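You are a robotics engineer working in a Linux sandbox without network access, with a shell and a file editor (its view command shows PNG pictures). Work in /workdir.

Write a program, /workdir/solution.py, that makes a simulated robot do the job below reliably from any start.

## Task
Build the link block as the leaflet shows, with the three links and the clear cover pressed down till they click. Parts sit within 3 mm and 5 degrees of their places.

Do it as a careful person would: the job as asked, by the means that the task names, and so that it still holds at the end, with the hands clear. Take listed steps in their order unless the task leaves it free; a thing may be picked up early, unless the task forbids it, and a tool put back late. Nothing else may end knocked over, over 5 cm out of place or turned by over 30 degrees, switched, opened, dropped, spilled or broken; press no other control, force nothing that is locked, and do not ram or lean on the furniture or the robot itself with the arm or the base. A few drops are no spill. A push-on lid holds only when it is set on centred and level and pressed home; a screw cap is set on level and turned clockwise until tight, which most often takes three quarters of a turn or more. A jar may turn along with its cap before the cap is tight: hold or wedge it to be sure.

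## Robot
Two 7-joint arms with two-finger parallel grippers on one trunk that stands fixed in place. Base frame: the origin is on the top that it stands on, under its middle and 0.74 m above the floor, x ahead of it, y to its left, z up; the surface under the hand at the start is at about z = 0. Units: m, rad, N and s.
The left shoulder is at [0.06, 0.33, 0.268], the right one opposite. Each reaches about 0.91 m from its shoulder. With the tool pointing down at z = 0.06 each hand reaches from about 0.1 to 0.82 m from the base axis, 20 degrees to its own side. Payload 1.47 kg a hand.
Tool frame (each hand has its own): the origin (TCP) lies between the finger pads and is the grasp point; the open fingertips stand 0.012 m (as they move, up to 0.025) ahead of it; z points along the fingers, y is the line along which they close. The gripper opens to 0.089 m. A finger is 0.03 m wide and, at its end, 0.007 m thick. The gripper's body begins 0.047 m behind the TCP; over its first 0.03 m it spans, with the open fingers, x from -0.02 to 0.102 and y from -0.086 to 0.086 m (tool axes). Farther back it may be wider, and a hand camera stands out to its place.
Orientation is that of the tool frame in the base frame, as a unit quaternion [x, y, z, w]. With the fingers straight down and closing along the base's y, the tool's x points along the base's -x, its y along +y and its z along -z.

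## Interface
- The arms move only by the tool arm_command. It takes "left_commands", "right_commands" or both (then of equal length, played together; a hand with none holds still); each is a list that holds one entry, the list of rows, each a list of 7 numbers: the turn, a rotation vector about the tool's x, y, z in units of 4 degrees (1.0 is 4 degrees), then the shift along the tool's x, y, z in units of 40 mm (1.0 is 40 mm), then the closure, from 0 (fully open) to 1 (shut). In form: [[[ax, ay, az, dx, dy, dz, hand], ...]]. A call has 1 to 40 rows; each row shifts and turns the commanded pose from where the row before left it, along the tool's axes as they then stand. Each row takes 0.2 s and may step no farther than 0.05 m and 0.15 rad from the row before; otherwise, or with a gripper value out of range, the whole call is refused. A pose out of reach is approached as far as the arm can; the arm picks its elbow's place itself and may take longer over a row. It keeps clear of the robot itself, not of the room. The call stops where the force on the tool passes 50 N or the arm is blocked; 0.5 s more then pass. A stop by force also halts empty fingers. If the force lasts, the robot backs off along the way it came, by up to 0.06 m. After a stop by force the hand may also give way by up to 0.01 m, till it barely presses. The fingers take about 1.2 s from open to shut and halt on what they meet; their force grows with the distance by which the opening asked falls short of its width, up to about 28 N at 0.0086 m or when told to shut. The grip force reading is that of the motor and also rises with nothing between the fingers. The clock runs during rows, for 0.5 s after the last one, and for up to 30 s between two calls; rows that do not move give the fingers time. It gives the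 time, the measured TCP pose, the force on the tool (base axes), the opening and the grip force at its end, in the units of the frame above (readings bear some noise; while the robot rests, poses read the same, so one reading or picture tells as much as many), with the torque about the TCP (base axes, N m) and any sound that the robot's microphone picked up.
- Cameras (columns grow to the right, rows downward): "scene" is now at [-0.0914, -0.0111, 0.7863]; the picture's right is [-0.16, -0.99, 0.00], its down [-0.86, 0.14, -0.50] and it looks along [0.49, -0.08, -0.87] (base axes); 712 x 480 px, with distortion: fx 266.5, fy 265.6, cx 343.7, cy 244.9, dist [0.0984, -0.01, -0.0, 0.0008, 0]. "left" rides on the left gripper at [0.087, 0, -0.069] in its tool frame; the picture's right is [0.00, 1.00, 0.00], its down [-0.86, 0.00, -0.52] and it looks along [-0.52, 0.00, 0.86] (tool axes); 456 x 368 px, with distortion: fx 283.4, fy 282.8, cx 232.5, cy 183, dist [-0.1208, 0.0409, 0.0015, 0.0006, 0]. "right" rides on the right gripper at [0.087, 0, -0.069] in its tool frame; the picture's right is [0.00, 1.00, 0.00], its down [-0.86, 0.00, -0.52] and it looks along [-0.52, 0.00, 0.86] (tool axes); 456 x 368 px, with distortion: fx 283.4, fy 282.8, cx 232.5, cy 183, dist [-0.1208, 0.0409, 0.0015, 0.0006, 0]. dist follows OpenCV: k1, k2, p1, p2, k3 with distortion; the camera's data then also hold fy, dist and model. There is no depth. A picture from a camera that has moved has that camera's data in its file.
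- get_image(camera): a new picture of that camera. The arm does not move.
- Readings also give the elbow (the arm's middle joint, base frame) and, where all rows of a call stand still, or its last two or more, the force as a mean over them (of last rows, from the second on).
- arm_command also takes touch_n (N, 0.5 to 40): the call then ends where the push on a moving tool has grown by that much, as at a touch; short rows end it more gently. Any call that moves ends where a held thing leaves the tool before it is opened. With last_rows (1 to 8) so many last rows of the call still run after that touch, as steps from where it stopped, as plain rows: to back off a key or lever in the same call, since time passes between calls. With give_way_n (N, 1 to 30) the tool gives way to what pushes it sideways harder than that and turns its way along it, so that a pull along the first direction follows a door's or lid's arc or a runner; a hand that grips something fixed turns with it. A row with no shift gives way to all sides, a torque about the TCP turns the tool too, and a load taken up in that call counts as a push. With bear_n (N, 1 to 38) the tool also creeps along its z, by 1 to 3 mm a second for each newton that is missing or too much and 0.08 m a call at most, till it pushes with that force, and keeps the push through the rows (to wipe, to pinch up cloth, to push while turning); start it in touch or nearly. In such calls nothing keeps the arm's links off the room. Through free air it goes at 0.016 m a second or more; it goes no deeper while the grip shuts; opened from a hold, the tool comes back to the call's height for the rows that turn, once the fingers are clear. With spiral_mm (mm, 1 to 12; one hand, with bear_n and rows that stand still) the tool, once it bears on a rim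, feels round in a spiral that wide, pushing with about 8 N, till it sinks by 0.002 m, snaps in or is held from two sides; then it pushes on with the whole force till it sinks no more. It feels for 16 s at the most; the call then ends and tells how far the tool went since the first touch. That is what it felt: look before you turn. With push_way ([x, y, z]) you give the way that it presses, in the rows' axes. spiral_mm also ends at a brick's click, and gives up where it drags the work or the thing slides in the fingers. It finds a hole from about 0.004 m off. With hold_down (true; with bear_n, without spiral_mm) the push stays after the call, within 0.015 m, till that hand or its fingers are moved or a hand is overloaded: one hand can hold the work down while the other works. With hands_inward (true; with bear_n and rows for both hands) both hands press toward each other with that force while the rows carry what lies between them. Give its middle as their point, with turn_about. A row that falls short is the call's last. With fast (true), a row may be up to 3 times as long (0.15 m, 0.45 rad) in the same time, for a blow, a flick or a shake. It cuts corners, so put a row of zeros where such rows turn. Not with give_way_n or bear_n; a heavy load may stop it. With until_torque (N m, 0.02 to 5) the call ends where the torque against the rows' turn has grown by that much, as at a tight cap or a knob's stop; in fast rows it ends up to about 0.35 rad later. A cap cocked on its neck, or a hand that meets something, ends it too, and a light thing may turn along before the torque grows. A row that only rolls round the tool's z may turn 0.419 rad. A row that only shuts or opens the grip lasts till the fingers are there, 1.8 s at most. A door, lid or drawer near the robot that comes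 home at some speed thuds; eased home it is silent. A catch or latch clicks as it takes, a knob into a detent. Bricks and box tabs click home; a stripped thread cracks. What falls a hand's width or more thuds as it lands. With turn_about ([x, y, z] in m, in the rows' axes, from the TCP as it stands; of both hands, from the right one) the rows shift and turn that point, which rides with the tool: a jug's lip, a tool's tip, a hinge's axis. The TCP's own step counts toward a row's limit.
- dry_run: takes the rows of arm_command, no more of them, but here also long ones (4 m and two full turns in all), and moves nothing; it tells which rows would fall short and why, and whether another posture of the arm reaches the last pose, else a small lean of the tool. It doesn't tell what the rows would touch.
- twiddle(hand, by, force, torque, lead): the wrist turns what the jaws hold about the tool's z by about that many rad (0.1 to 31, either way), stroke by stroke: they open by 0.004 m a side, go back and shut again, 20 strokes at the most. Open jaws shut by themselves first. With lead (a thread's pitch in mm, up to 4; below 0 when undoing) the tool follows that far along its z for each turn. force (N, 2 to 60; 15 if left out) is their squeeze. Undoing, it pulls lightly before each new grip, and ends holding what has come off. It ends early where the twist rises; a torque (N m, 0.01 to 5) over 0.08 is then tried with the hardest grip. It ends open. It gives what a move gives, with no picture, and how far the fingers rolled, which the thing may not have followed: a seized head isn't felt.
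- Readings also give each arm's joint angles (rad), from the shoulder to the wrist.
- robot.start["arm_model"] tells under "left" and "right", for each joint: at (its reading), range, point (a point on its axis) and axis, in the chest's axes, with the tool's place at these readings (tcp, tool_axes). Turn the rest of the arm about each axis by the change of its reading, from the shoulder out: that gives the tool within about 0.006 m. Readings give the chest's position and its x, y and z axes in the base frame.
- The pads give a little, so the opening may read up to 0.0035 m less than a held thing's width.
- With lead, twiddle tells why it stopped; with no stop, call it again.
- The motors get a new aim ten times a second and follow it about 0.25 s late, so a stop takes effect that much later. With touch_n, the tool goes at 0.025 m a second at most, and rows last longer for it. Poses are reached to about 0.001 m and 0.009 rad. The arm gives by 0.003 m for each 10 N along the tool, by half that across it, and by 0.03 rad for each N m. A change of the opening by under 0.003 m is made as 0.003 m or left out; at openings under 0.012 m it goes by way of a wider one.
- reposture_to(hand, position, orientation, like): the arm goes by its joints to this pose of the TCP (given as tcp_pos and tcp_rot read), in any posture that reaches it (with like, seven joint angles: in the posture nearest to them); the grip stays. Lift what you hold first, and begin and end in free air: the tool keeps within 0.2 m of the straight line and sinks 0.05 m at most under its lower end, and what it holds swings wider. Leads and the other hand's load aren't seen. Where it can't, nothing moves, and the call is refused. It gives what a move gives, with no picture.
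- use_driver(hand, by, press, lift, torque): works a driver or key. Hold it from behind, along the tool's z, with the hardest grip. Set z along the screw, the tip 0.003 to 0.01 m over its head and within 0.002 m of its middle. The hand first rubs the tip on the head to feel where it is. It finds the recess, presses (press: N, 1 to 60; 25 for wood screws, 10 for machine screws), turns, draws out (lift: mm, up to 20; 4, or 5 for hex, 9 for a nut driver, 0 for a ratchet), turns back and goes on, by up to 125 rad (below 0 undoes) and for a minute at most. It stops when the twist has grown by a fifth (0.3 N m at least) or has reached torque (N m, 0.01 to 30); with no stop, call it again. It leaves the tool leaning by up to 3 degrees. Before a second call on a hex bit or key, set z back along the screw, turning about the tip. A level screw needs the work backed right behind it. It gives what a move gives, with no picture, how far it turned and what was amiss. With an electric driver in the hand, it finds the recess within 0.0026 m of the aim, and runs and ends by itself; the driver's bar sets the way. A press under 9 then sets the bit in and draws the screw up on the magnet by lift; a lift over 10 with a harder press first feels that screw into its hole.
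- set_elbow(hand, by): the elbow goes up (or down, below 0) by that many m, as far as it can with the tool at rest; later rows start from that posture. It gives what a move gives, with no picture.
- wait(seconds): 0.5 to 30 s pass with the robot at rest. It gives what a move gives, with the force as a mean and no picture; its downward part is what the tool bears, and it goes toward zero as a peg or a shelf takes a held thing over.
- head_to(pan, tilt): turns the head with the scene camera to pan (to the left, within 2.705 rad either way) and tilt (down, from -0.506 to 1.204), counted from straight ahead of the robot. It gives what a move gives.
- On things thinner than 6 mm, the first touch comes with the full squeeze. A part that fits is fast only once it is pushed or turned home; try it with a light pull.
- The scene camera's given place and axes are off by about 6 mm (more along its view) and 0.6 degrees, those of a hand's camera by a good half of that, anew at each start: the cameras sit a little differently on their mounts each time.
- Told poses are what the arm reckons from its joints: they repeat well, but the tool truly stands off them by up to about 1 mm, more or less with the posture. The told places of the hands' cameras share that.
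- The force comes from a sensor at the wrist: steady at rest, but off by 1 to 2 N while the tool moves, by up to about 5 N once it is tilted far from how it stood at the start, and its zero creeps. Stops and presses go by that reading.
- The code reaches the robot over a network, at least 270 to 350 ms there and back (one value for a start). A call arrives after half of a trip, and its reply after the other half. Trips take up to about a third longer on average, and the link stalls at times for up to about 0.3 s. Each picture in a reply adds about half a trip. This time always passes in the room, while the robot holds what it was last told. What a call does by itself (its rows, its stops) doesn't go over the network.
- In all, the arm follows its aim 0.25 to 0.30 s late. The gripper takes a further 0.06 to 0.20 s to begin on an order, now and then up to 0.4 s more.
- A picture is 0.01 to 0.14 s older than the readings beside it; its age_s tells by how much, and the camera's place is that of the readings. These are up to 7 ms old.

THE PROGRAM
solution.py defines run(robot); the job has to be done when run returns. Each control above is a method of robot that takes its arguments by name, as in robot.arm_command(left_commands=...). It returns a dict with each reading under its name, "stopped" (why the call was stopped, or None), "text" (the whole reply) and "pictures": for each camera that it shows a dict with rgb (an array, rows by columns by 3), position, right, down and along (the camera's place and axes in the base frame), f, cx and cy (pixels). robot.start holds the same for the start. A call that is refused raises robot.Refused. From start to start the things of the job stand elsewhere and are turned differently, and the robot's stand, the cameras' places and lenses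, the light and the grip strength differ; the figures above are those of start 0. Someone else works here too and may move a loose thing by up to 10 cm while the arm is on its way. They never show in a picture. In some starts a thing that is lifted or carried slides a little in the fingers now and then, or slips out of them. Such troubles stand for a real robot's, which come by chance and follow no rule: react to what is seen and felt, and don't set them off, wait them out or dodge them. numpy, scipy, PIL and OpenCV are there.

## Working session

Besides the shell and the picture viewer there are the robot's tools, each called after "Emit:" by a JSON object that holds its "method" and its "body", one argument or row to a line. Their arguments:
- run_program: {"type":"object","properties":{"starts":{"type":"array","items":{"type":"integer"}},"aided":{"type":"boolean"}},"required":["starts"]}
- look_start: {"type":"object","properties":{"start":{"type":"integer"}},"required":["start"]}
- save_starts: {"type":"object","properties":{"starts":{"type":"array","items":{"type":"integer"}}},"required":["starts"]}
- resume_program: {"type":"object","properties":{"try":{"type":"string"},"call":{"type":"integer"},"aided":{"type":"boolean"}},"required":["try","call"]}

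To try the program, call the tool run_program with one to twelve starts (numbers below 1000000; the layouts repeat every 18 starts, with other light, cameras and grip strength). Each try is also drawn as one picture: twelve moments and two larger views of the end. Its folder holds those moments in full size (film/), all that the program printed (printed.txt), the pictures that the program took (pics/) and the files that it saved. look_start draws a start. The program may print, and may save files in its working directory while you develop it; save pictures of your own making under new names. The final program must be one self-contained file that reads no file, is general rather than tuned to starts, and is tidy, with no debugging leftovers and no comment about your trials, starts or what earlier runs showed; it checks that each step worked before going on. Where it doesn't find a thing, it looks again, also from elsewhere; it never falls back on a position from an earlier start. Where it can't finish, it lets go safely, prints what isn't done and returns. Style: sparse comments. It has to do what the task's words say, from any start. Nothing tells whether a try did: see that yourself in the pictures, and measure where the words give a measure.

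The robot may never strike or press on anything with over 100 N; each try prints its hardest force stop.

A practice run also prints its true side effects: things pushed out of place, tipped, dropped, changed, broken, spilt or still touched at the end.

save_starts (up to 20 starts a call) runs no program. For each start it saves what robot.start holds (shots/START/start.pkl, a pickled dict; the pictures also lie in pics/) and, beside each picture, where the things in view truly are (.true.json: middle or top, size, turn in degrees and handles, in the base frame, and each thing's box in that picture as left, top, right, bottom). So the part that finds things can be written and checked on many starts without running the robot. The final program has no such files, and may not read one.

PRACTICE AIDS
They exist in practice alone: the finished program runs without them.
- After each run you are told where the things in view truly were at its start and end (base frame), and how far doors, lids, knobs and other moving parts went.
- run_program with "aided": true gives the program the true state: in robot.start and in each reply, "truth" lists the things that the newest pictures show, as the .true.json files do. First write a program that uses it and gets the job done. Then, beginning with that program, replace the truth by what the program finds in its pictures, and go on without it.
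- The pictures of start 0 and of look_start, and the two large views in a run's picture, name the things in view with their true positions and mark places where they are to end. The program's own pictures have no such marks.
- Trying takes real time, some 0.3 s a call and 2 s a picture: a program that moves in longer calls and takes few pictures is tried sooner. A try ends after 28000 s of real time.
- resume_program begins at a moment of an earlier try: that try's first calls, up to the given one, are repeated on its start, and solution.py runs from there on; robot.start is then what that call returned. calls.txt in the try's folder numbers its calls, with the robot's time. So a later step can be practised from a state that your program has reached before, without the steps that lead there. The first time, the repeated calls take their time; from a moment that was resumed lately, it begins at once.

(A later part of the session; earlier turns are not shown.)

View /workdir/runs/002_start1/pics/000_scene.png

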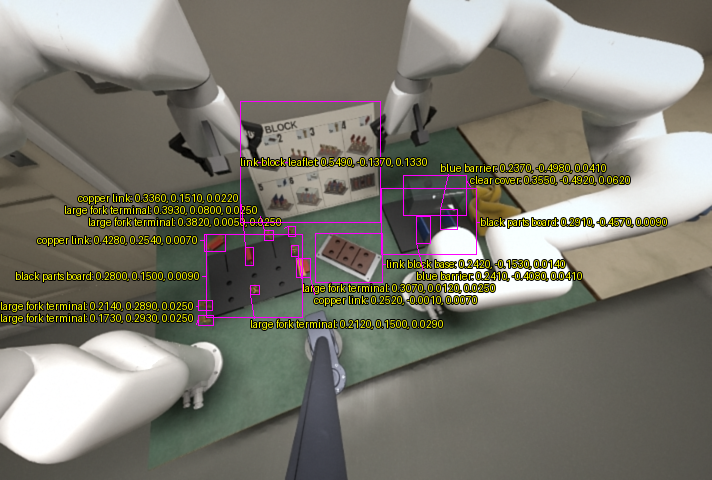

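```bash
cd /workdir; python3 -c "
import json,pickle
for s in range(18):
    seen={}
    for c in ['scene','left','right']:
        for t in json.load(open(f'shots/{s}/pics/000_{c}.true.json'))['things']:
            seen[(t['name'],tuple(t['centre']))]=t
    d=pickle.load(open(f'shots/{s}/start.pkl','rb'))
    print('== start',s,d['left_tcp_pos'],d['right_tcp_pos'],d['head pan, tilt'])
    for k in sorted(seen):
        t=seen[k]; print('  ',t['name'],t['centre'],t['size'],t['yaw'],t['tilt'],t['foot_top_z'], {a:b for a,b in t.items() if a not in ('name','centre','size','yaw','tilt','foot_top_z','box')} or '')
"
```

```text
== start 0 [0.3689, 0.1317, 0.3545] [0.441, -0.1395, 0.28] [-0.161, 1.049]
   black parts board [0.33, 0.15, 0.009] [0.26, 0.2, 0.018] -90.0 0 [0.0, 0.018] 
   black parts board [0.365, -0.431, 0.009] [0.26, 0.2, 0.018] -91.0 0 [0.0, 0.018] 
   blue barrier [0.312, -0.474, 0.041] [0.004, 0.068, 0.074] -91.0 2 [0.004, 0.078] 
   blue barrier [0.314, -0.384, 0.041] [0.004, 0.068, 0.074] -91.0 2 [0.004, 0.078] 
   clear cover [0.428, -0.476, 0.062] [0.167, 0.087, 0.105] 91.0 90 [0.018, 0.105] 
   copper link [0.187, 0.313, 0.007] [0.014, 0.062, 0.036] -77.0 90 [0.0, 0.014] 
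   copper link [0.386, 0.151, 0.022] [0.014, 0.062, 0.036] -90.0 2 [0.004, 0.04] 
   copper link [0.455, 0.031, 0.007] [0.014, 0.062, 0.036] -16.0 90 [0.0, 0.014] 
   large fork terminal [0.215, 0.164, 0.025] [0.015, 0.016, 0.05] -179.0 0 [0.0, 0.05] 
   large fork terminal [0.316, 0.15, 0.029] [0.015, 0.016, 0.05] 109.0 0 [0.004, 0.054] 
   large fork terminal [0.326, 0.293, 0.025] [0.015, 0.016, 0.05] 135.0 0 [0.0, 0.05] 
   large fork terminal [0.355, 0.011, 0.025] [0.015, 0.016, 0.05] -170.0 0 [0.0, 0.05] 
   large fork terminal [0.439, 0.322, 0.008] [0.015, 0.016, 0.05] -25.0 89 [-0.001, 0.017] 
   large fork terminal [0.444, 0.214, 0.025] [0.015, 0.016, 0.05] -167.0 0 [0.0, 0.05] 
   link block base [0.303, -0.146, 0.014] [0.196, 0.104, 0.028] -122.0 0 [0.0, 0.028] 
   link block leaflet [0.603, -0.146, 0.133] [0.42, 0.193, 0.265] -90.0 0 [0.0, 0.265] 
== start 1 [0.3848, 0.0729, 0.3511] [0.408, -0.3458, 0.2791] [-0.323, 1.087]
   black parts board [0.28, 0.15, 0.009] [0.26, 0.2, 0.018] -90.0 0 [0.0, 0.018] 
   black parts board [0.291, -0.457, 0.009] [0.26, 0.2, 0.018] -93.0 0 [0.0, 0.018] 
   blue barrier [0.237, -0.498, 0.041] [0.004, 0.068, 0.074] -93.0 2 [0.004, 0.078] 
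   blue barrier [0.241, -0.408, 0.041] [0.004, 0.068, 0.074] -93.0 2 [0.004, 0.078] 
   clear cover [0.355, -0.492, 0.062] [0.167, 0.087, 0.105] 78.0 90 [0.018, 0.105] 
   copper link [0.252, -0.001, 0.007] [0.014, 0.062, 0.036] -91.0 90 [0.0, 0.014] 
   copper link [0.336, 0.151, 0.022] [0.014, 0.062, 0.036] -90.0 2 [0.004, 0.04] 
   copper link [0.428, 0.254, 0.007] [0.014, 0.062, 0.036] 28.0 90 [0.0, 0.014] 
   large fork terminal [0.173, 0.293, 0.025] [0.015, 0.016, 0.05] -171.0 0 [0.0, 0.05] 
   large fork terminal [0.212, 0.15, 0.029] [0.015, 0.016, 0.05] 21.0 0 [0.004, 0.054] 
   large fork terminal [0.214, 0.289, 0.025] [0.015, 0.016, 0.05] 4.0 0 [0.0, 0.05] 
   large fork terminal [0.307, 0.012, 0.025] [0.015, 0.016, 0.05] 86.0 0 [0.0, 0.05] 
   large fork terminal [0.382, 0.005, 0.025] [0.015, 0.016, 0.05] -126.0 0 [0.0, 0.05] 
   large fork terminal [0.393, 0.08, 0.025] [0.015, 0.016, 0.05] -7.0 0 [0.0, 0.05] 
   link block base [0.242, -0.153, 0.014] [0.196, 0.104, 0.028] -136.0 0 [0.0, 0.028] 
   link block leaflet [0.549, -0.137, 0.133] [0.42, 0.193, 0.265] -92.0 0 [0.0, 0.265] 
== start 2 [0.3753, 0.2702, 0.3089] [0.4522, -0.0989, 0.259] [0.049, 1.105]
   black parts board [0.28, 0.3, 0.009] [0.26, 0.2, 0.018] -90.0 0 [0.0, 0.018] 
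   black parts board [0.301, -0.238, 0.009] [0.26, 0.2, 0.018] -80.0 0 [0.0, 0.018] 
   blue barrier [0.242, -0.201, 0.041] [0.004, 0.068, 0.074] -80.0 2 [0.004, 0.078] 
   blue barrier [0.258, -0.29, 0.041] [0.004, 0.068, 0.074] -80.0 2 [0.004, 0.078] 
   clear cover [0.356, -0.193, 0.062] [0.167, 0.087, 0.105] -94.0 90 [0.018, 0.105] 
   copper link [0.336, 0.225, 0.022] [0.014, 0.062, 0.036] -90.0 2 [0.004, 0.04] 
   copper link [0.336, 0.3, 0.022] [0.014, 0.062, 0.036] -90.0 2 [0.004, 0.04] 
   copper link [0.389, 0.13, 0.007] [0.014, 0.062, 0.036] 116.0 90 [0.0, 0.014] 
   large fork terminal [0.168, 0.296, 0.025] [0.015, 0.016, 0.05] -89.0 0 [0.0, 0.05] 
   large fork terminal [0.169, 0.225, 0.025] [0.015, 0.016, 0.05] -60.0 0 [0.0, 0.05] 
   large fork terminal [0.194, 0.438, 0.025] [0.015, 0.016, 0.05] 11.0 0 [0.0, 0.05] 
   large fork terminal [0.212, 0.3, 0.029] [0.015, 0.016, 0.05] 21.0 0 [0.004, 0.054] 
   large fork terminal [0.286, 0.156, 0.025] [0.015, 0.016, 0.05] -28.0 0 [0.0, 0.05] 
   large fork terminal [0.394, 0.236, 0.025] [0.015, 0.016, 0.05] 173.0 0 [0.0, 0.05] 
   link block base [0.245, 0.006, 0.014] [0.196, 0.104, 0.028] -167.0 0 [0.0, 0.028] 
   link block leaflet [0.555, -0.05, 0.133] [0.42, 0.193, 0.265] -91.0 0 [0.0, 0.265] 
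== start 3 [0.4066, 0.2208, 0.2781] [0.4357, -0.1564, 0.2709] [-0.024, 1.056]
   black parts board [0.28, -0.37, 0.009] [0.26, 0.2, 0.018] -90.0 0 [0.0, 0.018] 
   black parts board [0.28, 0.2, 0.009] [0.26, 0.2, 0.018] -90.0 0 [0.0, 0.018] 
   blue barrier [0.228, -0.414, 0.041] [0.004, 0.068, 0.074] -90.0 2 [0.004, 0.078] 
   blue barrier [0.228, -0.324, 0.041] [0.004, 0.068, 0.074] -90.0 2 [0.004, 0.078] 
   clear cover [0.448, -0.299, 0.054] [0.167, 0.087, 0.105] 115.0 169 [-0.009, 0.117] 
   copper link [0.147, 0.236, 0.007] [0.014, 0.062, 0.036] -178.0 90 [0.0, 0.014] 
   copper link [0.336, 0.126, 0.022] [0.014, 0.062, 0.036] -90.0 2 [0.004, 0.04] 
   copper link [0.336, 0.201, 0.022] [0.014, 0.062, 0.036] -90.0 2 [0.004, 0.04] 
   large fork terminal [0.161, 0.06, 0.025] [0.015, 0.016, 0.05] 54.0 0 [0.0, 0.05] 
   large fork terminal [0.167, 0.292, 0.025] [0.015, 0.016, 0.05] -89.0 0 [0.0, 0.05] 
   large fork terminal [0.212, 0.275, 0.029] [0.015, 0.016, 0.05] 20.0 0 [0.004, 0.054] 
   large fork terminal [0.266, 0.125, 0.029] [0.015, 0.016, 0.05] -132.0 0 [0.004, 0.054] 
   large fork terminal [0.344, 0.344, 0.025] [0.015, 0.016, 0.05] -157.0 0 [0.0, 0.05] 
   large fork terminal [0.395, 0.338, 0.025] [0.015, 0.016, 0.05] 45.0 0 [0.0, 0.05] 
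   link block base [0.253, -0.088, 0.014] [0.196, 0.104, 0.028] -113.0 0 [0.0, 0.028] 
   link block leaflet [0.559, -0.031, 0.133] [0.42, 0.193, 0.265] -91.0 0 [0.0, 0.265] 
== start 4 [0.3793, 0.2652, 0.3067] [0.3833, -0.0808, 0.3035] [0.014, 1.016]
   black parts board [0.33, 0.3, 0.009] [0.26, 0.2, 0.018] -90.0 0 [0.0, 0.018] 
   black parts board [0.371, -0.295, 0.009] [0.26, 0.2, 0.018] -94.0 0 [0.0, 0.018] 
   blue barrier [0.316, -0.335, 0.041] [0.004, 0.068, 0.074] -94.0 2 [0.004, 0.078] 
   blue barrier [0.322, -0.245, 0.041] [0.004, 0.068, 0.074] -94.0 2 [0.004, 0.078] 
   clear cover [0.457, -0.389, 0.062] [0.167, 0.087, 0.105] -25.0 90 [0.018, 0.105] 
   copper link [0.27, 0.48, 0.007] [0.014, 0.062, 0.036] 112.0 90 [0.0, 0.014] 
   copper link [0.386, 0.225, 0.022] [0.014, 0.062, 0.036] -90.0 2 [0.004, 0.04] 
   copper link [0.408, 0.457, 0.007] [0.014, 0.062, 0.036] -84.0 90 [0.0, 0.014] 
   large fork terminal [0.217, 0.235, 0.025] [0.015, 0.016, 0.05] -132.0 0 [0.0, 0.05] 
   large fork terminal [0.219, 0.272, 0.025] [0.015, 0.016, 0.05] -79.0 0 [0.0, 0.05] 
   large fork terminal [0.262, 0.3, 0.029] [0.015, 0.016, 0.05] 21.0 0 [0.004, 0.054] 
   large fork terminal [0.262, 0.375, 0.029] [0.015, 0.016, 0.05] 20.0 0 [0.004, 0.054] 
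   large fork terminal [0.34, 0.161, 0.025] [0.015, 0.016, 0.05] -109.0 0 [0.0, 0.05] 
   large fork terminal [0.443, 0.327, 0.025] [0.015, 0.016, 0.05] 14.0 0 [0.0, 0.05] 
   link block base [0.369, 0.011, 0.014] [0.196, 0.104, 0.028] -66.0 0 [0.0, 0.028] 
   link block leaflet [0.596, -0.022, 0.133] [0.42, 0.193, 0.265] -91.0 0 [0.0, 0.265] 
== start 5 [0.382, 0.0866, 0.2908] [0.4538, -0.2705, 0.262] [-0.335, 1.037]
   black parts board [0.33, 0.15, 0.009] [0.26, 0.2, 0.018] -90.0 0 [0.0, 0.018] 
   black parts board [0.345, -0.42, 0.009] [0.26, 0.2, 0.018] -90.0 0 [0.0, 0.018] 
   blue barrier [0.293, -0.464, 0.041] [0.004, 0.068, 0.074] -90.0 2 [0.004, 0.078] 
   blue barrier [0.294, -0.374, 0.041] [0.004, 0.068, 0.074] -90.0 2 [0.004, 0.078] 
   clear cover [0.436, -0.492, 0.062] [0.167, 0.087, 0.105] 51.0 90 [0.018, 0.105] 
   copper link [0.386, 0.075, 0.022] [0.014, 0.062, 0.036] -90.0 2 [0.004, 0.04] 
   copper link [0.386, 0.151, 0.022] [0.014, 0.062, 0.036] -90.0 1 [0.004, 0.04] 
   copper link [0.409, 0.305, 0.007] [0.014, 0.062, 0.036] 86.0 90 [0.0, 0.014] 
   large fork terminal [0.216, 0.162, 0.025] [0.015, 0.016, 0.05] -63.0 0 [0.0, 0.05] 
   large fork terminal [0.221, 0.096, 0.025] [0.015, 0.016, 0.05] -63.0 0 [0.0, 0.05] 
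   large fork terminal [0.231, 0.294, 0.025] [0.015, 0.016, 0.05] 39.0 0 [0.0, 0.05] 
   large fork terminal [0.262, 0.075, 0.029] [0.015, 0.016, 0.05] -84.0 0 [0.004, 0.054] 
   large fork terminal [0.346, 0.008, 0.025] [0.015, 0.016, 0.05] 74.0 0 [0.0, 0.05] 
   large fork terminal [0.442, 0.16, 0.025] [0.015, 0.016, 0.05] 29.0 0 [0.0, 0.05] 
   link block base [0.282, -0.136, 0.014] [0.196, 0.104, 0.028] -80.0 0 [0.0, 0.028] 
   link block leaflet [0.589, -0.112, 0.133] [0.42, 0.193, 0.265] -95.0 0 [0.0, 0.265] 
== start 6 [0.4793, 0.4107, 0.2691] [0.5147, -0.013, 0.3147] [0.01, 1.082]
   black parts board [0.28, 0.3, 0.009] [0.26, 0.2, 0.018] -90.0 0 [0.0, 0.018] 
   blue barrier [0.238, -0.257, 0.041] [0.004, 0.068, 0.074] -86.0 2 [0.004, 0.078] 
   blue barrier [0.244, -0.346, 0.041] [0.004, 0.068, 0.074] -86.0 2 [0.004, 0.078] 
   clear cover [0.385, -0.347, 0.062] [0.167, 0.087, 0.105] -156.0 90 [0.018, 0.105] 
   copper link [0.336, 0.301, 0.022] [0.014, 0.062, 0.036] -90.0 2 [0.004, 0.04] 
   copper link [0.336, 0.376, 0.022] [0.014, 0.062, 0.036] -90.0 2 [0.004, 0.04] 
   copper link [0.404, 0.213, 0.007] [0.014, 0.062, 0.036] 170.0 90 [0.0, 0.014] 
   large fork terminal [0.165, 0.361, 0.025] [0.015, 0.016, 0.05] 101.0 0 [0.0, 0.05] 
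   large fork terminal [0.166, 0.269, 0.025] [0.015, 0.016, 0.05] 167.0 0 [0.0, 0.05] 
   large fork terminal [0.168, 0.191, 0.025] [0.015, 0.016, 0.05] 90.0 0 [0.0, 0.05] 
   large fork terminal [0.266, 0.375, 0.029] [0.015, 0.016, 0.05] -167.0 0 [0.004, 0.054] 
   large fork terminal [0.271, 0.156, 0.025] [0.015, 0.016, 0.05] -15.0 0 [0.0, 0.05] 
   link block base [0.236, 0.032, 0.014] [0.196, 0.104, 0.028] 28.0 0 [0.0, 0.028] 
   link block leaflet [0.548, -0.006, 0.133] [0.42, 0.193, 0.265] -88.0 0 [0.0, 0.265] 
== start 7 [0.3679, 0.2814, 0.3379] [0.4531, -0.0977, 0.2695] [-0.12, 1.07]
   black parts board [0.33, 0.25, 0.009] [0.26, 0.2, 0.018] -90.0 0 [0.0, 0.018] 
   black parts board [0.337, -0.344, 0.009] [0.26, 0.2, 0.018] -91.0 0 [0.0, 0.018] 
   blue barrier [0.285, -0.387, 0.041] [0.004, 0.068, 0.074] -91.0 2 [0.004, 0.078] 
   blue barrier [0.286, -0.297, 0.041] [0.004, 0.068, 0.074] -91.0 2 [0.004, 0.078] 
   clear cover [0.405, -0.223, 0.062] [0.167, 0.087, 0.105] -108.0 90 [0.018, 0.105] 
   copper link [0.206, 0.236, 0.007] [0.014, 0.062, 0.036] 11.0 90 [0.0, 0.014] 
   copper link [0.386, 0.325, 0.022] [0.014, 0.062, 0.036] -90.0 2 [0.004, 0.04] 
   copper link [0.461, 0.147, 0.007] [0.014, 0.062, 0.036] -5.0 90 [0.0, 0.014] 
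   large fork terminal [0.219, 0.174, 0.025] [0.015, 0.016, 0.05] 137.0 0 [0.0, 0.05] 
   large fork terminal [0.238, 0.108, 0.025] [0.015, 0.016, 0.05] 178.0 0 [0.0, 0.05] 
   large fork terminal [0.262, 0.25, 0.029] [0.015, 0.016, 0.05] 21.0 0 [0.004, 0.054] 
   large fork terminal [0.316, 0.175, 0.029] [0.015, 0.016, 0.05] -132.0 0 [0.004, 0.054] 
   large fork terminal [0.375, 0.108, 0.025] [0.015, 0.016, 0.05] -48.0 0 [0.0, 0.05] 
   large fork terminal [0.424, 0.389, 0.025] [0.015, 0.016, 0.05] -57.0 0 [0.0, 0.05] 
   link block base [0.35, -0.004, 0.014] [0.196, 0.104, 0.028] 20.0 0 [0.0, 0.028] 
   link block leaflet [0.619, -0.088, 0.133] [0.42, 0.193, 0.265] -89.0 0 [0.0, 0.265] 
== start 8 [0.4375, 0.1512, 0.2956] [0.3949, -0.2407, 0.3372] [-0.18, 1.0]
   black parts board [0.33, 0.15, 0.009] [0.26, 0.2, 0.018] -90.0 0 [0.0, 0.018] 
   black parts board [0.367, -0.408, 0.009] [0.26, 0.2, 0.018] -93.0 0 [0.0, 0.018] 
   blue barrier [0.313, -0.449, 0.041] [0.004, 0.068, 0.074] -93.0 2 [0.004, 0.078] 
   blue barrier [0.318, -0.359, 0.041] [0.004, 0.068, 0.074] -93.0 2 [0.004, 0.078] 
   clear cover [0.463, -0.472, 0.062] [0.167, 0.087, 0.105] -80.0 90 [0.018, 0.105] 
   copper link [0.37, 0.337, 0.007] [0.014, 0.062, 0.036] -116.0 90 [0.0, 0.014] 
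   copper link [0.386, 0.075, 0.022] [0.014, 0.062, 0.036] -90.0 2 [0.004, 0.04] 
   copper link [0.462, 0.134, 0.007] [0.014, 0.062, 0.036] -1.0 90 [0.0, 0.014] 
   large fork terminal [0.262, 0.15, 0.029] [0.015, 0.016, 0.05] 21.0 0 [0.004, 0.054] 
   large fork terminal [0.262, 0.225, 0.029] [0.015, 0.016, 0.05] 20.0 0 [0.004, 0.054] 
   large fork terminal [0.316, 0.225, 0.029] [0.015, 0.016, 0.05] -167.0 0 [0.004, 0.054] 
   large fork terminal [0.372, 0.009, 0.025] [0.015, 0.016, 0.05] -34.0 0 [0.0, 0.05] 
   large fork terminal [0.44, 0.008, 0.025] [0.015, 0.016, 0.05] -86.0 0 [0.0, 0.05] 
   large fork terminal [0.441, 0.206, 0.025] [0.015, 0.016, 0.05] 57.0 0 [0.0, 0.05] 
   link block base [0.298, -0.149, 0.014] [0.196, 0.104, 0.028] -32.0 0 [0.0, 0.028] 
   link block leaflet [0.607, -0.09, 0.133] [0.42, 0.193, 0.265] -95.0 0 [0.0, 0.265] 
== start 9 [0.3849, 0.2578, 0.2862] [0.3777, -0.1036, 0.3372] [-0.141, 1.096]
   black parts board [0.33, 0.25, 0.009] [0.26, 0.2, 0.018] -90.0 0 [0.0, 0.018] 
   black parts board [0.333, -0.31, 0.009] [0.26, 0.2, 0.018] -86.0 0 [0.0, 0.018] 
   blue barrier [0.278, -0.268, 0.041] [0.004, 0.068, 0.074] -86.0 2 [0.004, 0.078] 
   blue barrier [0.284, -0.358, 0.041] [0.004, 0.068, 0.074] -86.0 2 [0.004, 0.078] 
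   clear cover [0.331, -0.428, 0.062] [0.167, 0.087, 0.105] 2.0 90 [0.018, 0.105] 
   copper link [0.273, 0.43, 0.018] [0.014, 0.062, 0.036] -77.0 180 [0.0, 0.036] 
   copper link [0.386, 0.251, 0.022] [0.014, 0.062, 0.036] -90.0 2 [0.004, 0.04] 
   copper link [0.386, 0.326, 0.022] [0.014, 0.062, 0.036] -90.0 2 [0.004, 0.04] 
   large fork terminal [0.193, 0.423, 0.025] [0.015, 0.016, 0.05] 30.0 0 [0.0, 0.05] 
   large fork terminal [0.219, 0.355, 0.025] [0.015, 0.016, 0.05] 146.0 0 [0.0, 0.05] 
   large fork terminal [0.262, 0.25, 0.029] [0.015, 0.016, 0.05] 21.0 0 [0.004, 0.054] 
   large fork terminal [0.262, 0.325, 0.029] [0.015, 0.016, 0.05] 20.0 0 [0.004, 0.054] 
   large fork terminal [0.316, 0.175, 0.029] [0.015, 0.016, 0.05] -132.0 0 [0.004, 0.054] 
   large fork terminal [0.444, 0.285, 0.025] [0.015, 0.016, 0.05] 147.0 0 [0.0, 0.05] 
   link block base [0.351, -0.029, 0.014] [0.196, 0.104, 0.028] 133.0 0 [0.0, 0.028] 
   link block leaflet [0.622, -0.123, 0.133] [0.42, 0.193, 0.265] -92.0 0 [0.0, 0.265] 
== start 10 [0.4721, 0.4174, 0.3257] [0.4613, -0.0383, 0.2523] [0.003, 1.019]
   black parts board [0.33, 0.3, 0.009] [0.26, 0.2, 0.018] -90.0 0 [0.0, 0.018] 
   black parts board [0.357, -0.268, 0.009] [0.26, 0.2, 0.018] -101.0 0 [0.0, 0.018] 
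   blue barrier [0.298, -0.302, 0.041] [0.004, 0.068, 0.074] -101.0 2 [0.004, 0.078] 
   blue barrier [0.315, -0.213, 0.041] [0.004, 0.068, 0.074] -101.0 2 [0.004, 0.078] 
   clear cover [0.442, -0.314, 0.062] [0.167, 0.087, 0.105] 143.0 90 [0.018, 0.105] 
   copper link [0.254, 0.166, 0.018] [0.014, 0.062, 0.036] -95.0 0 [0.0, 0.036] 
   copper link [0.386, 0.225, 0.022] [0.014, 0.062, 0.036] -90.0 0 [0.004, 0.04] 
   copper link [0.418, 0.452, 0.007] [0.014, 0.062, 0.036] 88.0 90 [0.0, 0.014] 
   large fork terminal [0.218, 0.263, 0.025] [0.015, 0.016, 0.05] 36.0 0 [0.0, 0.05] 
   large fork terminal [0.316, 0.225, 0.029] [0.015, 0.016, 0.05] -132.0 0 [0.004, 0.054] 
   large fork terminal [0.316, 0.3, 0.029] [0.015, 0.016, 0.05] 109.0 0 [0.004, 0.054] 
   large fork terminal [0.437, 0.159, 0.025] [0.015, 0.016, 0.05] 2.0 0 [0.0, 0.05] 
   link block base [0.347, 0.018, 0.014] [0.196, 0.104, 0.028] -49.0 0 [0.0, 0.028] 
   link block leaflet [0.612, 0.024, 0.133] [0.42, 0.193, 0.265] -87.0 0 [0.0, 0.265] 
== start 11 [0.4414, 0.4242, 0.2759] [0.5494, -0.3302, 0.276] [0.084, 0.97]
   black parts board [0.23, 0.25, 0.009] [0.26, 0.2, 0.018] -90.0 0 [0.0, 0.018] 
   black parts board [0.244, -0.294, 0.009] [0.26, 0.2, 0.018] -87.0 0 [0.0, 0.018] 
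   blue barrier [0.189, -0.25, 0.041] [0.004, 0.068, 0.074] -87.0 2 [0.004, 0.078] 
   blue barrier [0.194, -0.34, 0.041] [0.004, 0.068, 0.074] -87.0 2 [0.004, 0.078] 
   clear cover [0.333, -0.347, 0.062] [0.167, 0.087, 0.105] -158.0 90 [0.018, 0.105] 
   copper link [0.286, 0.176, 0.022] [0.014, 0.062, 0.036] -90.0 2 [0.004, 0.04] 
   copper link [0.286, 0.326, 0.022] [0.014, 0.062, 0.036] -90.0 2 [0.004, 0.04] 
   copper link [0.388, 0.287, 0.007] [0.014, 0.062, 0.036] 1.0 90 [0.0, 0.014] 
   large fork terminal [0.162, 0.175, 0.029] [0.015, 0.016, 0.05] -84.0 0 [0.004, 0.054] 
   large fork terminal [0.216, 0.25, 0.029] [0.015, 0.016, 0.05] 109.0 0 [0.004, 0.054] 
   large fork terminal [0.216, 0.325, 0.029] [0.015, 0.016, 0.05] -167.0 0 [0.004, 0.054] 
   large fork terminal [0.238, 0.105, 0.025] [0.015, 0.016, 0.05] -79.0 0 [0.0, 0.05] 
   link block base [0.188, -0.029, 0.014] [0.196, 0.104, 0.028] 16.0 0 [0.0, 0.028] 
   link block leaflet [0.492, 0.015, 0.133] [0.42, 0.193, 0.265] -94.0 0 [0.0, 0.265] 
== start 12 [0.3628, 0.1472, 0.3511] [0.4313, -0.1671, 0.2731] [-0.147, 1.072]
   black parts board [0.28, 0.2, 0.009] [0.26, 0.2, 0.018] -90.0 0 [0.0, 0.018] 
   black parts board [0.301, -0.381, 0.009] [0.26, 0.2, 0.018] -97.0 0 [0.0, 0.018] 
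   blue barrier [0.245, -0.418, 0.041] [0.004, 0.068, 0.074] -97.0 2 [0.004, 0.078] 
   blue barrier [0.255, -0.329, 0.041] [0.004, 0.068, 0.074] -97.0 2 [0.004, 0.078] 
   clear cover [0.355, -0.387, 0.071] [0.167, 0.087, 0.105] -97.0 0 [0.018, 0.123] 
   copper link [0.336, 0.126, 0.022] [0.014, 0.062, 0.036] -90.0 2 [0.004, 0.04] 
   copper link [0.336, 0.201, 0.022] [0.014, 0.062, 0.036] -90.0 2 [0.004, 0.04] 
   copper link [0.336, 0.275, 0.022] [0.014, 0.062, 0.036] -90.0 0 [0.004, 0.04] 
   large fork terminal [0.166, 0.234, 0.025] [0.015, 0.016, 0.05] -90.0 0 [0.0, 0.05] 
   large fork terminal [0.172, 0.194, 0.025] [0.015, 0.016, 0.05] 78.0 0 [0.0, 0.05] 
   large fork terminal [0.212, 0.275, 0.029] [0.015, 0.016, 0.05] 20.0 0 [0.004, 0.054] 
   large fork terminal [0.266, 0.275, 0.029] [0.015, 0.016, 0.05] -167.0 0 [0.004, 0.054] 
   large fork terminal [0.317, 0.341, 0.025] [0.015, 0.016, 0.05] -43.0 0 [0.0, 0.05] 
   large fork terminal [0.389, 0.216, 0.025] [0.015, 0.016, 0.05] -175.0 0 [0.0, 0.05] 
   link block base [0.321, -0.112, 0.014] [0.196, 0.104, 0.028] 54.0 0 [0.0, 0.028] 
   link block leaflet [0.538, -0.142, 0.133] [0.42, 0.193, 0.265] -90.0 0 [0.0, 0.265] 
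== start 13 [0.4624, 0.0291, 0.2572] [0.3948, -0.5048, 0.3219] [-0.358, 1.026]
   black parts board [0.28, 0.1, 0.009] [0.26, 0.2, 0.018] -90.0 0 [0.0, 0.018] 
   black parts board [0.31, -0.463, 0.009] [0.26, 0.2, 0.018] -91.0 0 [0.0, 0.018] 
   blue barrier [0.257, -0.507, 0.041] [0.004, 0.068, 0.074] -91.0 2 [0.004, 0.078] 
   blue barrier [0.258, -0.417, 0.041] [0.004, 0.068, 0.074] -91.0 2 [0.004, 0.078] 
   clear cover [0.384, -0.533, 0.062] [0.167, 0.087, 0.105] 111.0 90 [0.018, 0.105] 
   copper link [0.336, 0.1, 0.022] [0.014, 0.062, 0.036] -90.0 2 [0.004, 0.04] 
   copper link [0.336, 0.176, 0.022] [0.014, 0.062, 0.036] -90.0 2 [0.004, 0.04] 
   copper link [0.384, 0.25, 0.007] [0.014, 0.062, 0.036] 86.0 90 [0.0, 0.014] 
   large fork terminal [0.169, -0.004, 0.025] [0.015, 0.016, 0.05] 64.0 0 [0.0, 0.05] 
   large fork terminal [0.212, 0.1, 0.029] [0.015, 0.016, 0.05] 21.0 0 [0.004, 0.054] 
   large fork terminal [0.226, -0.045, 0.025] [0.015, 0.016, 0.05] 72.0 0 [0.0, 0.05] 
   large fork terminal [0.389, -0.02, 0.025] [0.015, 0.016, 0.05] 63.0 0 [0.0, 0.05] 
   large fork terminal [0.392, 0.113, 0.025] [0.015, 0.016, 0.05] 94.0 0 [0.0, 0.05] 
   large fork terminal [0.392, 0.151, 0.025] [0.015, 0.016, 0.05] -11.0 0 [0.0, 0.05] 
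   link block base [0.273, -0.195, 0.014] [0.196, 0.104, 0.028] -156.0 0 [0.0, 0.028] 
   link block leaflet [0.549, -0.195, 0.133] [0.42, 0.193, 0.265] -94.0 0 [0.0, 0.265] 
== start 14 [0.3623, 0.1482, 0.3477] [0.4232, -0.186, 0.2905] [-0.105, 1.087]
   black parts board [0.33, 0.2, 0.009] [0.26, 0.2, 0.018] -90.0 0 [0.0, 0.018] 
   black parts board [0.362, -0.399, 0.009] [0.26, 0.2, 0.018] -93.0 0 [0.0, 0.018] 
   blue barrier [0.308, -0.44, 0.041] [0.004, 0.068, 0.074] -93.0 2 [0.004, 0.078] 
   blue barrier [0.312, -0.35, 0.041] [0.004, 0.068, 0.074] -93.0 2 [0.004, 0.078] 
   clear cover [0.412, -0.362, 0.062] [0.167, 0.087, 0.105] -78.0 90 [0.018, 0.105] 
   copper link [0.186, 0.384, 0.007] [0.014, 0.062, 0.036] -115.0 90 [0.0, 0.014] 
   copper link [0.386, 0.126, 0.022] [0.014, 0.062, 0.036] -90.0 2 [0.004, 0.04] 
   copper link [0.454, 0.227, 0.007] [0.014, 0.062, 0.036] 6.0 90 [0.0, 0.014] 
   large fork terminal [0.219, 0.123, 0.025] [0.015, 0.016, 0.05] -101.0 0 [0.0, 0.05] 
   large fork terminal [0.22, 0.166, 0.025] [0.015, 0.016, 0.05] -145.0 0 [0.0, 0.05] 
   large fork terminal [0.262, 0.275, 0.029] [0.015, 0.016, 0.05] 20.0 0 [0.004, 0.054] 
   large fork terminal [0.341, 0.059, 0.025] [0.015, 0.016, 0.05] 41.0 0 [0.0, 0.05] 
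   large fork terminal [0.442, 0.34, 0.025] [0.015, 0.016, 0.05] -60.0 0 [0.0, 0.05] 
   large fork terminal [0.443, 0.106, 0.025] [0.015, 0.016, 0.05] 177.0 0 [0.0, 0.05] 
   link block base [0.306, -0.051, 0.014] [0.196, 0.104, 0.028] -167.0 0 [0.0, 0.028] 
   link block leaflet [0.57, -0.026, 0.133] [0.42, 0.193, 0.265] -90.0 0 [0.0, 0.265] 
== start 15 [0.3576, 0.1589, 0.3501] [0.4184, -0.1976, 0.2602] [-0.122, 1.007]
   black parts board [0.33, 0.2, 0.009] [0.26, 0.2, 0.018] -90.0 0 [0.0, 0.018] 
   black parts board [0.352, -0.381, 0.009] [0.26, 0.2, 0.018] -97.0 0 [0.0, 0.018] 
   blue barrier [0.295, -0.418, 0.041] [0.004, 0.068, 0.074] -97.0 2 [0.004, 0.078] 
   blue barrier [0.306, -0.329, 0.041] [0.004, 0.068, 0.074] -97.0 2 [0.004, 0.078] 
   clear cover [0.469, -0.415, 0.059] [0.167, 0.087, 0.105] 5.0 92 [-0.001, 0.118] 
   copper link [0.303, 0.045, 0.007] [0.014, 0.062, 0.036] 107.0 90 [0.0, 0.014] 
   copper link [0.386, 0.276, 0.022] [0.014, 0.062, 0.036] -90.0 2 [0.004, 0.04] 
   copper link [0.452, 0.298, 0.007] [0.014, 0.062, 0.036] -9.0 90 [0.0, 0.014] 
   large fork terminal [0.215, 0.1, 0.025] [0.015, 0.016, 0.05] 44.0 0 [0.0, 0.05] 
   large fork terminal [0.216, 0.149, 0.025] [0.015, 0.016, 0.05] -106.0 0 [0.0, 0.05] 
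   large fork terminal [0.217, 0.06, 0.025] [0.015, 0.016, 0.05] -135.0 0 [0.0, 0.05] 
   large fork terminal [0.366, 0.341, 0.025] [0.015, 0.016, 0.05] -68.0 0 [0.0, 0.05] 
   large fork terminal [0.426, 0.057, 0.025] [0.015, 0.016, 0.05] 166.0 0 [0.0, 0.05] 
   large fork terminal [0.444, 0.161, 0.025] [0.015, 0.016, 0.05] -74.0 0 [0.0, 0.05] 
   link block base [0.352, -0.089, 0.014] [0.196, 0.104, 0.028] -69.0 0 [0.0, 0.028] 
   link block leaflet [0.585, -0.043, 0.133] [0.42, 0.193, 0.265] -91.0 0 [0.0, 0.265] 
== start 16 [0.4581, 0.0649, 0.246] [0.3925, -0.2442, 0.3109] [-0.232, 1.126]
   black parts board [0.23, 0.15, 0.009] [0.26, 0.2, 0.018] -90.0 0 [0.0, 0.018] 
   black parts board [0.242, -0.391, 0.009] [0.26, 0.2, 0.018] -90.0 0 [0.0, 0.018] 
   blue barrier [0.19, -0.435, 0.041] [0.004, 0.068, 0.074] -90.0 2 [0.004, 0.078] 
   blue barrier [0.19, -0.345, 0.041] [0.004, 0.068, 0.074] -90.0 2 [0.004, 0.078] 
   clear cover [0.322, -0.44, 0.062] [0.167, 0.087, 0.105] -2.0 90 [0.018, 0.105] 
   copper link [0.107, 0.164, 0.007] [0.014, 0.062, 0.036] -9.0 90 [0.0, 0.014] 
   copper link [0.224, -0.004, 0.007] [0.014, 0.062, 0.036] -89.0 90 [0.0, 0.014] 
   copper link [0.286, 0.074, 0.022] [0.014, 0.062, 0.036] -90.0 2 [0.004, 0.04] 
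   large fork terminal [0.121, 0.036, 0.025] [0.015, 0.016, 0.05] -83.0 0 [0.0, 0.05] 
   large fork terminal [0.17, 0.006, 0.025] [0.015, 0.016, 0.05] 12.0 0 [0.0, 0.05] 
   large fork terminal [0.232, 0.295, 0.025] [0.015, 0.016, 0.05] 89.0 0 [0.0, 0.05] 
   large fork terminal [0.268, 0.292, 0.025] [0.015, 0.016, 0.05] 136.0 0 [0.0, 0.05] 
   large fork terminal [0.343, 0.192, 0.025] [0.015, 0.016, 0.05] -145.0 0 [0.0, 0.05] 
   large fork terminal [0.343, 0.28, 0.025] [0.015, 0.016, 0.05] 148.0 0 [0.0, 0.05] 
   link block base [0.183, -0.108, 0.014] [0.196, 0.104, 0.028] -165.0 0 [0.0, 0.028] 
   link block leaflet [0.509, -0.062, 0.133] [0.42, 0.193, 0.265] -93.0 0 [0.0, 0.265] 
== start 17 [0.3761, 0.1094, 0.3374] [0.3846, -0.2579, 0.3435] [-0.25, 1.07]
   black parts board [0.28, 0.1, 0.009] [0.26, 0.2, 0.018] -90.0 0 [0.0, 0.018] 
   black parts board [0.3, -0.476, 0.009] [0.26, 0.2, 0.018] -88.0 0 [0.0, 0.018] 
   blue barrier [0.247, -0.432, 0.041] [0.004, 0.068, 0.074] -88.0 2 [0.004, 0.078] 
   blue barrier [0.25, -0.522, 0.041] [0.004, 0.068, 0.074] -88.0 2 [0.004, 0.078] 
   clear cover [0.398, -0.53, 0.062] [0.167, 0.087, 0.105] 108.0 90 [0.018, 0.105] 
   copper link [0.336, 0.026, 0.022] [0.014, 0.062, 0.036] -90.0 2 [0.004, 0.04] 
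   copper link [0.336, 0.101, 0.022] [0.014, 0.062, 0.036] -90.0 2 [0.004, 0.04] 
   copper link [0.41, 0.264, 0.007] [0.014, 0.062, 0.036] -174.0 90 [0.0, 0.014] 
   large fork terminal [0.166, 0.176, 0.025] [0.015, 0.016, 0.05] -67.0 0 [0.0, 0.05] 
   large fork terminal [0.167, 0.108, 0.025] [0.015, 0.016, 0.05] -30.0 0 [0.0, 0.05] 
   large fork terminal [0.17, 0.056, 0.025] [0.015, 0.016, 0.05] -179.0 0 [0.0, 0.05] 
   large fork terminal [0.196, 0.244, 0.025] [0.015, 0.016, 0.05] -176.0 0 [0.0, 0.05] 
   large fork terminal [0.388, 0.06, 0.025] [0.015, 0.016, 0.05] 112.0 0 [0.0, 0.05] 
   large fork terminal [0.394, 0.134, 0.025] [0.015, 0.016, 0.05] -126.0 0 [0.0, 0.05] 
   link block base [0.295, -0.163, 0.014] [0.196, 0.104, 0.028] 179.0 0 [0.0, 0.028] 
   link block leaflet [0.54, -0.17, 0.133] [0.42, 0.193, 0.265] -96.0 0 [0.0, 0.265] 
```

```bash
cd /workdir; python3 -c "
import cv2,numpy as np
ims=[]
for s in range(18):
    im=cv2.imread(f'shots/{s}/pics/000_scene.png')
    ims.append(im)
cv2.imwrite('/tmp/a.png',np.vstack([np.hstack(ims[i*2:i*2+2]) for i in range(3)]))
cv2.imwrite('/tmp/b.png',cv2.resize(ims[1][80:350,180:540],None,fx=4,fy=4,interpolation=cv2.INTER_CUBIC))
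"
```

```text
(no output)
```

View /tmp/a.png

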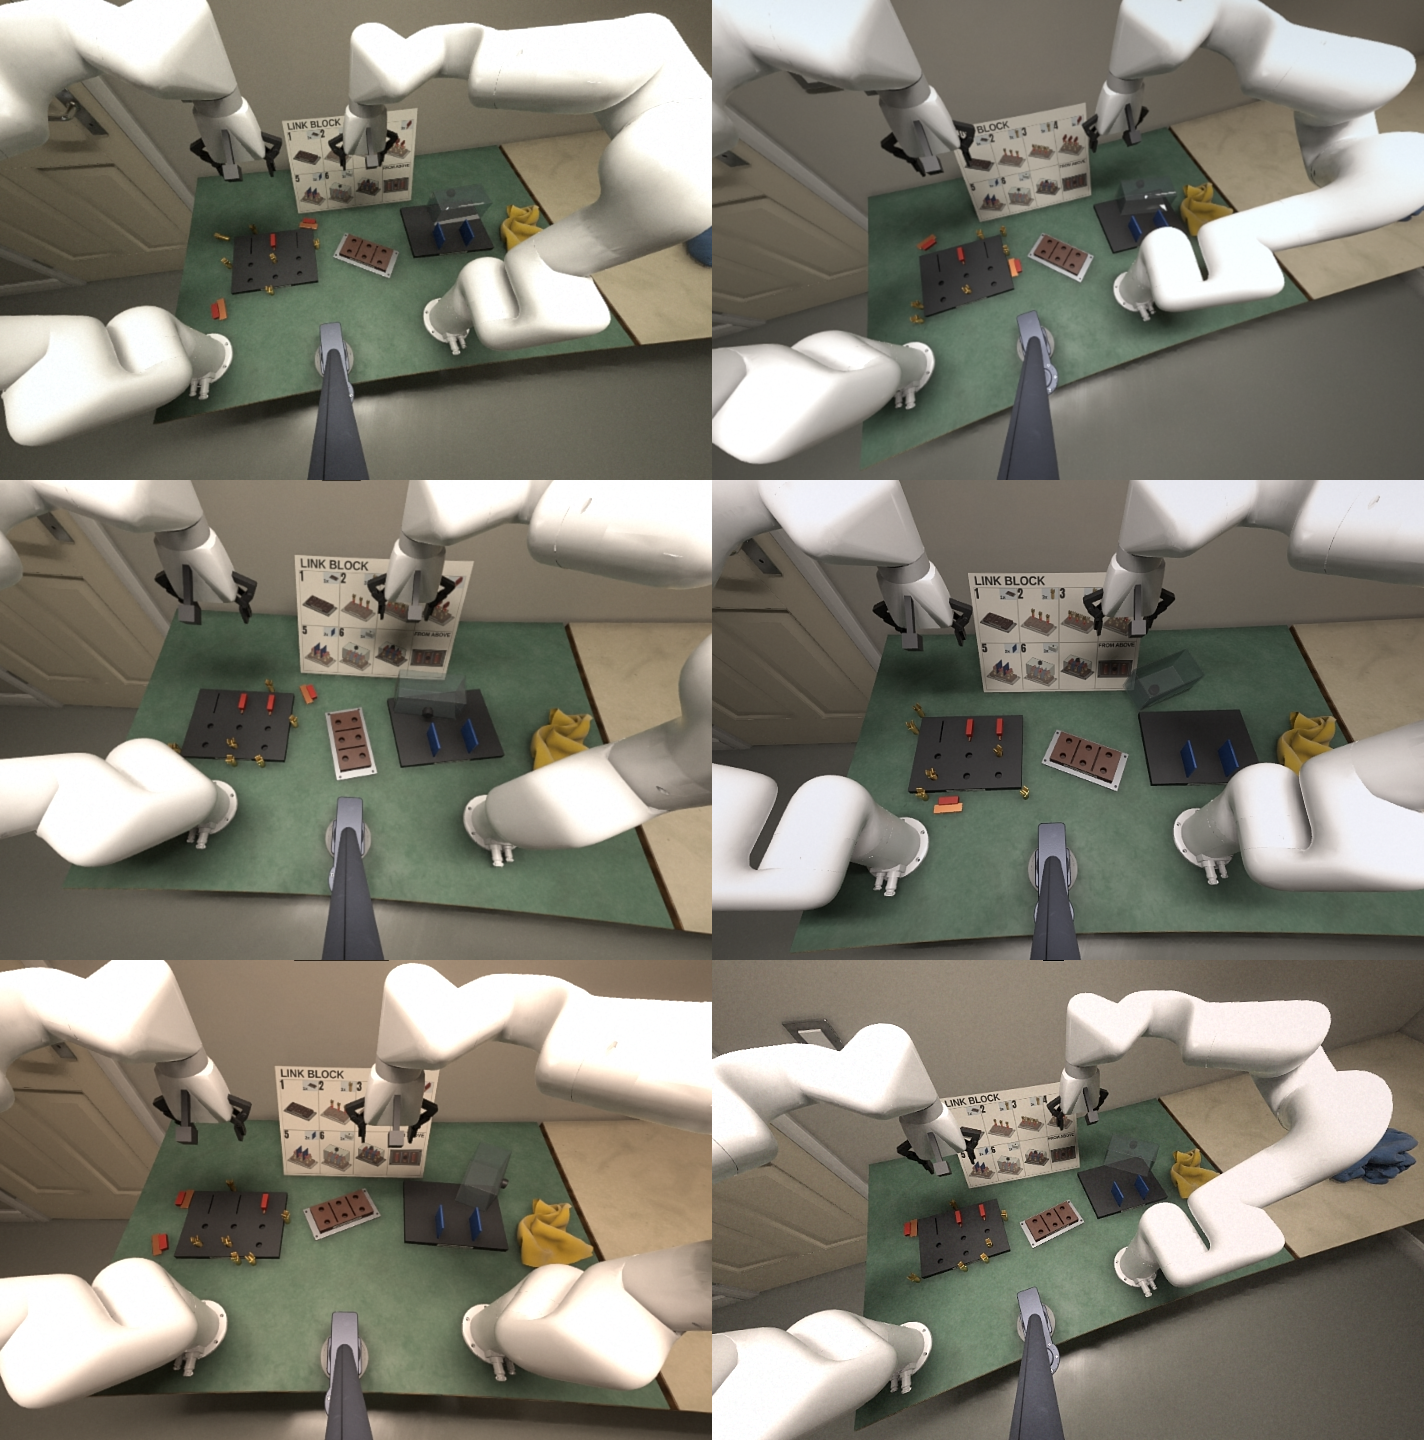

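View /tmp/b.png

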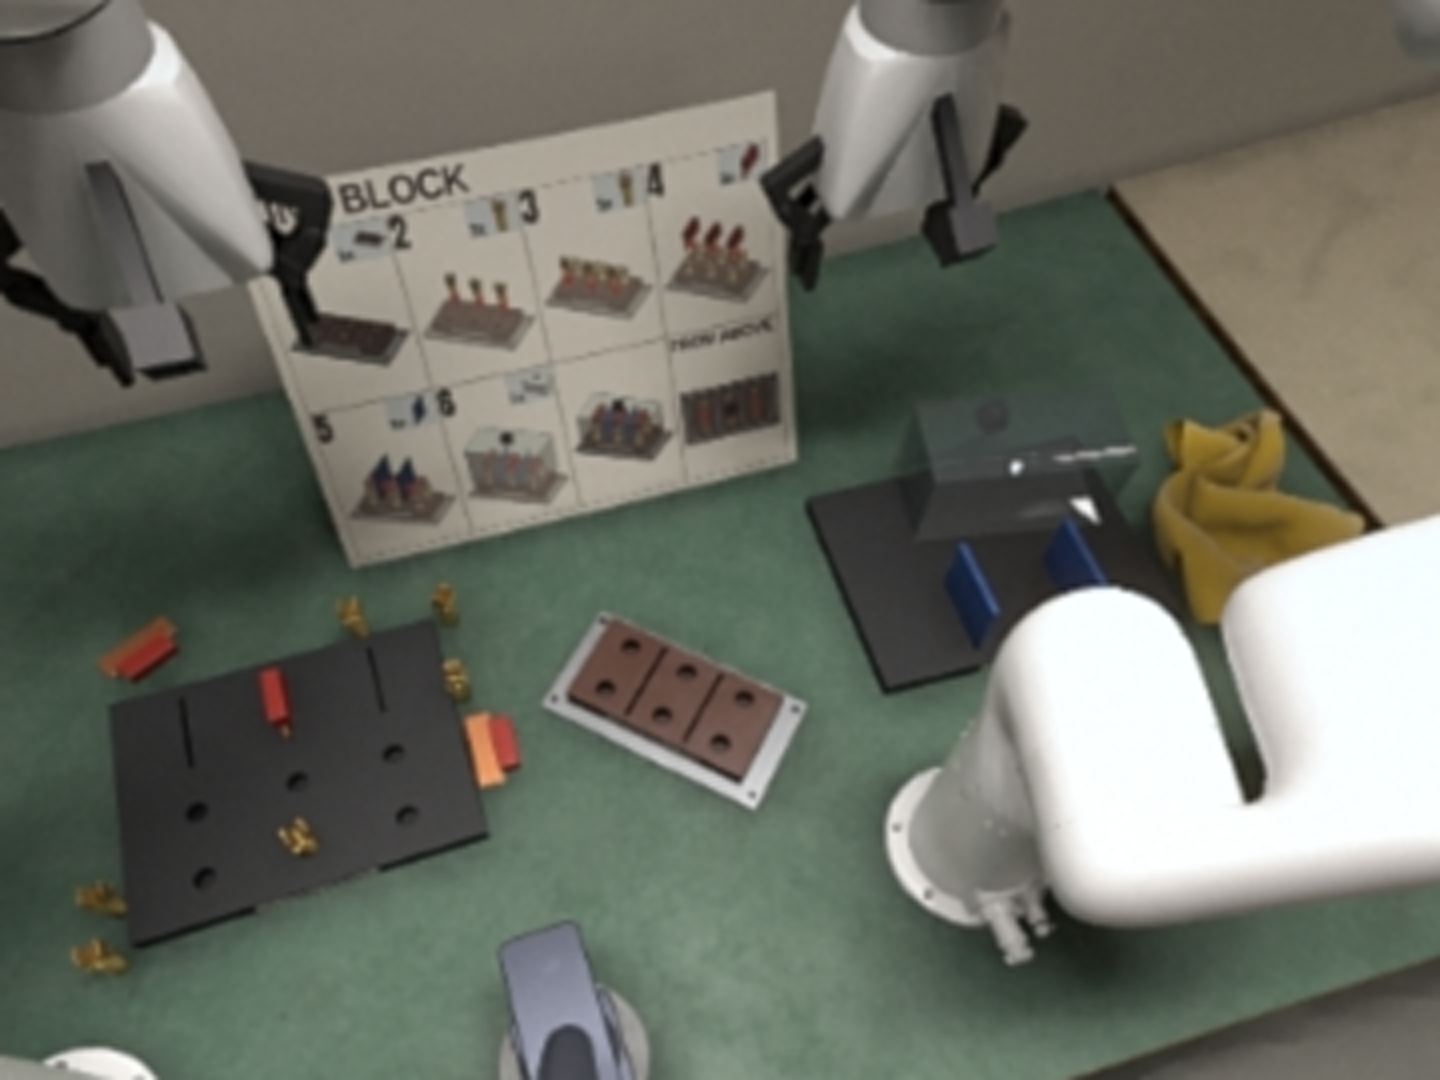

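```bash
mkdir -p /workdir/dev && cd /workdir && cat > dev/lib0.py <<'EOF'
import math, time, pickle, os
import numpy as np
import cv2
from scipy.spatial.transform import Rotation as Rot

def down(yaw=0.0, pitch=0.0):
    """Tool pointing down; yaw about base z; pitch leans the fingers ahead (away from camera side)."""
    R0 = np.array([[-1., 0, 0], [0, 1, 0], [0, 0, -1]])
    return Rot.from_euler('z', yaw).as_matrix() @ Rot.from_euler('y', -pitch).as_matrix() @ R0

class Bot:
    def __init__(s, robot):
        s.r = robot; s.last = robot.start; s.grip = {'left': 0., 'right': 0.}; s.n = 0
    def pose(s, h):
        return np.array(s.last[h + '_tcp_pos']), Rot.from_quat(s.last[h + '_tcp_rot']).as_matrix()
    def rows(s, h, p1, R1, step=0.04, astep=0.14, grip=None):
        p0, R0 = s.pose(h)
        rv = Rot.from_matrix(R0.T @ R1).as_rotvec()
        n = max(1, math.ceil(np.linalg.norm(p1 - p0) / step), math.ceil(np.linalg.norm(rv) / astep))
        out = []; R = R0
        for i in range(n):
            d = R.T @ (np.array(p1) - p0) / n
            out.append([*(np.degrees(rv / n) / 4), *(d / 0.04), s.grip[h] if grip is None else grip])
            R = R @ Rot.from_rotvec(rv / n).as_matrix()
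        return [[float(x) for x in r] for r in out]
    def cmd(s, h, rows, **kw):
        s.last = s.r.arm_command(**{h + '_commands': [rows]}, **kw)
        s.grip[h] = rows[-1][6]
        return s.last
    def go(s, h, p, R, **kw):
        rows = s.rows(h, np.array(p, float), R, kw.pop('step', 0.04), kw.pop('astep', 0.14), kw.pop('grip', None))
        while rows:
            r = s.cmd(h, rows[:40], **kw); rows = rows[40:]
            if r['stopped']: print('stopped', r['stopped']); break
        p1, R1 = s.pose(h)
        print(h, 'go err', np.round((p1 - p) * 1000, 1), round(np.degrees(Rot.from_matrix(R1.T @ R).magnitude()), 2), r[h + '_joint angles'], r[h+'_ft_force'], 't', r['time_s'])
        return r
    def pic(s, cam, name):
        r = s.r.get_image(camera=cam)
        pickle.dump(r, open(name + '.pkl', 'wb'))
        cv2.imwrite(name + '.png', r['pictures'][cam]['rgb'][..., ::-1])
        return r
EOF
cat dev/lib0.py > solution.py; cat >> solution.py <<'EOF'

def run(robot):
    print(os.getcwd(), os.path.exists('/workdir/dev/lib0.py'), os.cpu_count())
    b = Bot(robot)
    r = b.go('left', [0.35, 0.3, 0.3], down())
    print(r['text']); print(r.keys()); print(r['pictures'].keys())
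    for i, (y, z) in enumerate([(-0.146, 0.20), (-0.04, 0.22), (-0.25, 0.22), (-0.25, 0.14), (-0.146, 0.14), (-0.04, 0.14)]):
        x = 0.44 if z > 0.19 else 0.40
        if i == 0: x = 0.36
        b.go('right', [x, y, z+0.05], down(0, 0.35))
        r = b.pic('right', f'leaf{i}')
    print(r['text']); print(r.keys())
    b.go('right', [0.30, -0.146, 0.16], down(0, -0.3)); b.pic('right', 'base0')
    b.go('right', [0.303, -0.146, 0.08], down(np.radians(-32), 0)); b.pic('right', 'base1')
    b.go('right', [0.303, -0.146, 0.2], down(0, 0))
    b.go('right', [0.38, -0.45, 0.2], down(0, 0)); b.pic('right', 'cover0')
    b.go('right', [0.428, -0.476, 0.16], down(0, 0)); b.pic('right', 'cover1')
    b.go('right', [0.314, -0.384, 0.12], down(0.5, 0)); b.pic('right', 'barrier')
    b.go('left', [0.326, 0.293, 0.075], down()); b.pic('left', 'term0')
    b.go('left', [0.326, 0.293, 0.075], down(np.radians(45))); b.pic('left', 'term1')
    b.go('left', [0.326, 0.293, 0.075], down(np.radians(-45))); b.pic('left', 'term2')
    b.go('left', [0.439, 0.322, 0.075], down(np.radians(0)))
    b.go('left', [0.439, 0.322, 0.04], down(np.radians(0))); b.pic('left', 'term3')
    b.go('left', [0.439, 0.322, 0.1], down(np.radians(0)))
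    b.go('left', [0.455, 0.031, 0.1], down(np.radians(0)))
    b.go('left', [0.455, 0.031, 0.045], down(np.radians(0))); b.pic('left', 'link0')
    b.go('left', [0.455, 0.031, 0.1], down(np.radians(0)))
    b.go('left', [0.386, 0.151, 0.08], down(np.radians(-60))); b.pic('left', 'link1')
EOF
```

```text
(no output)
```

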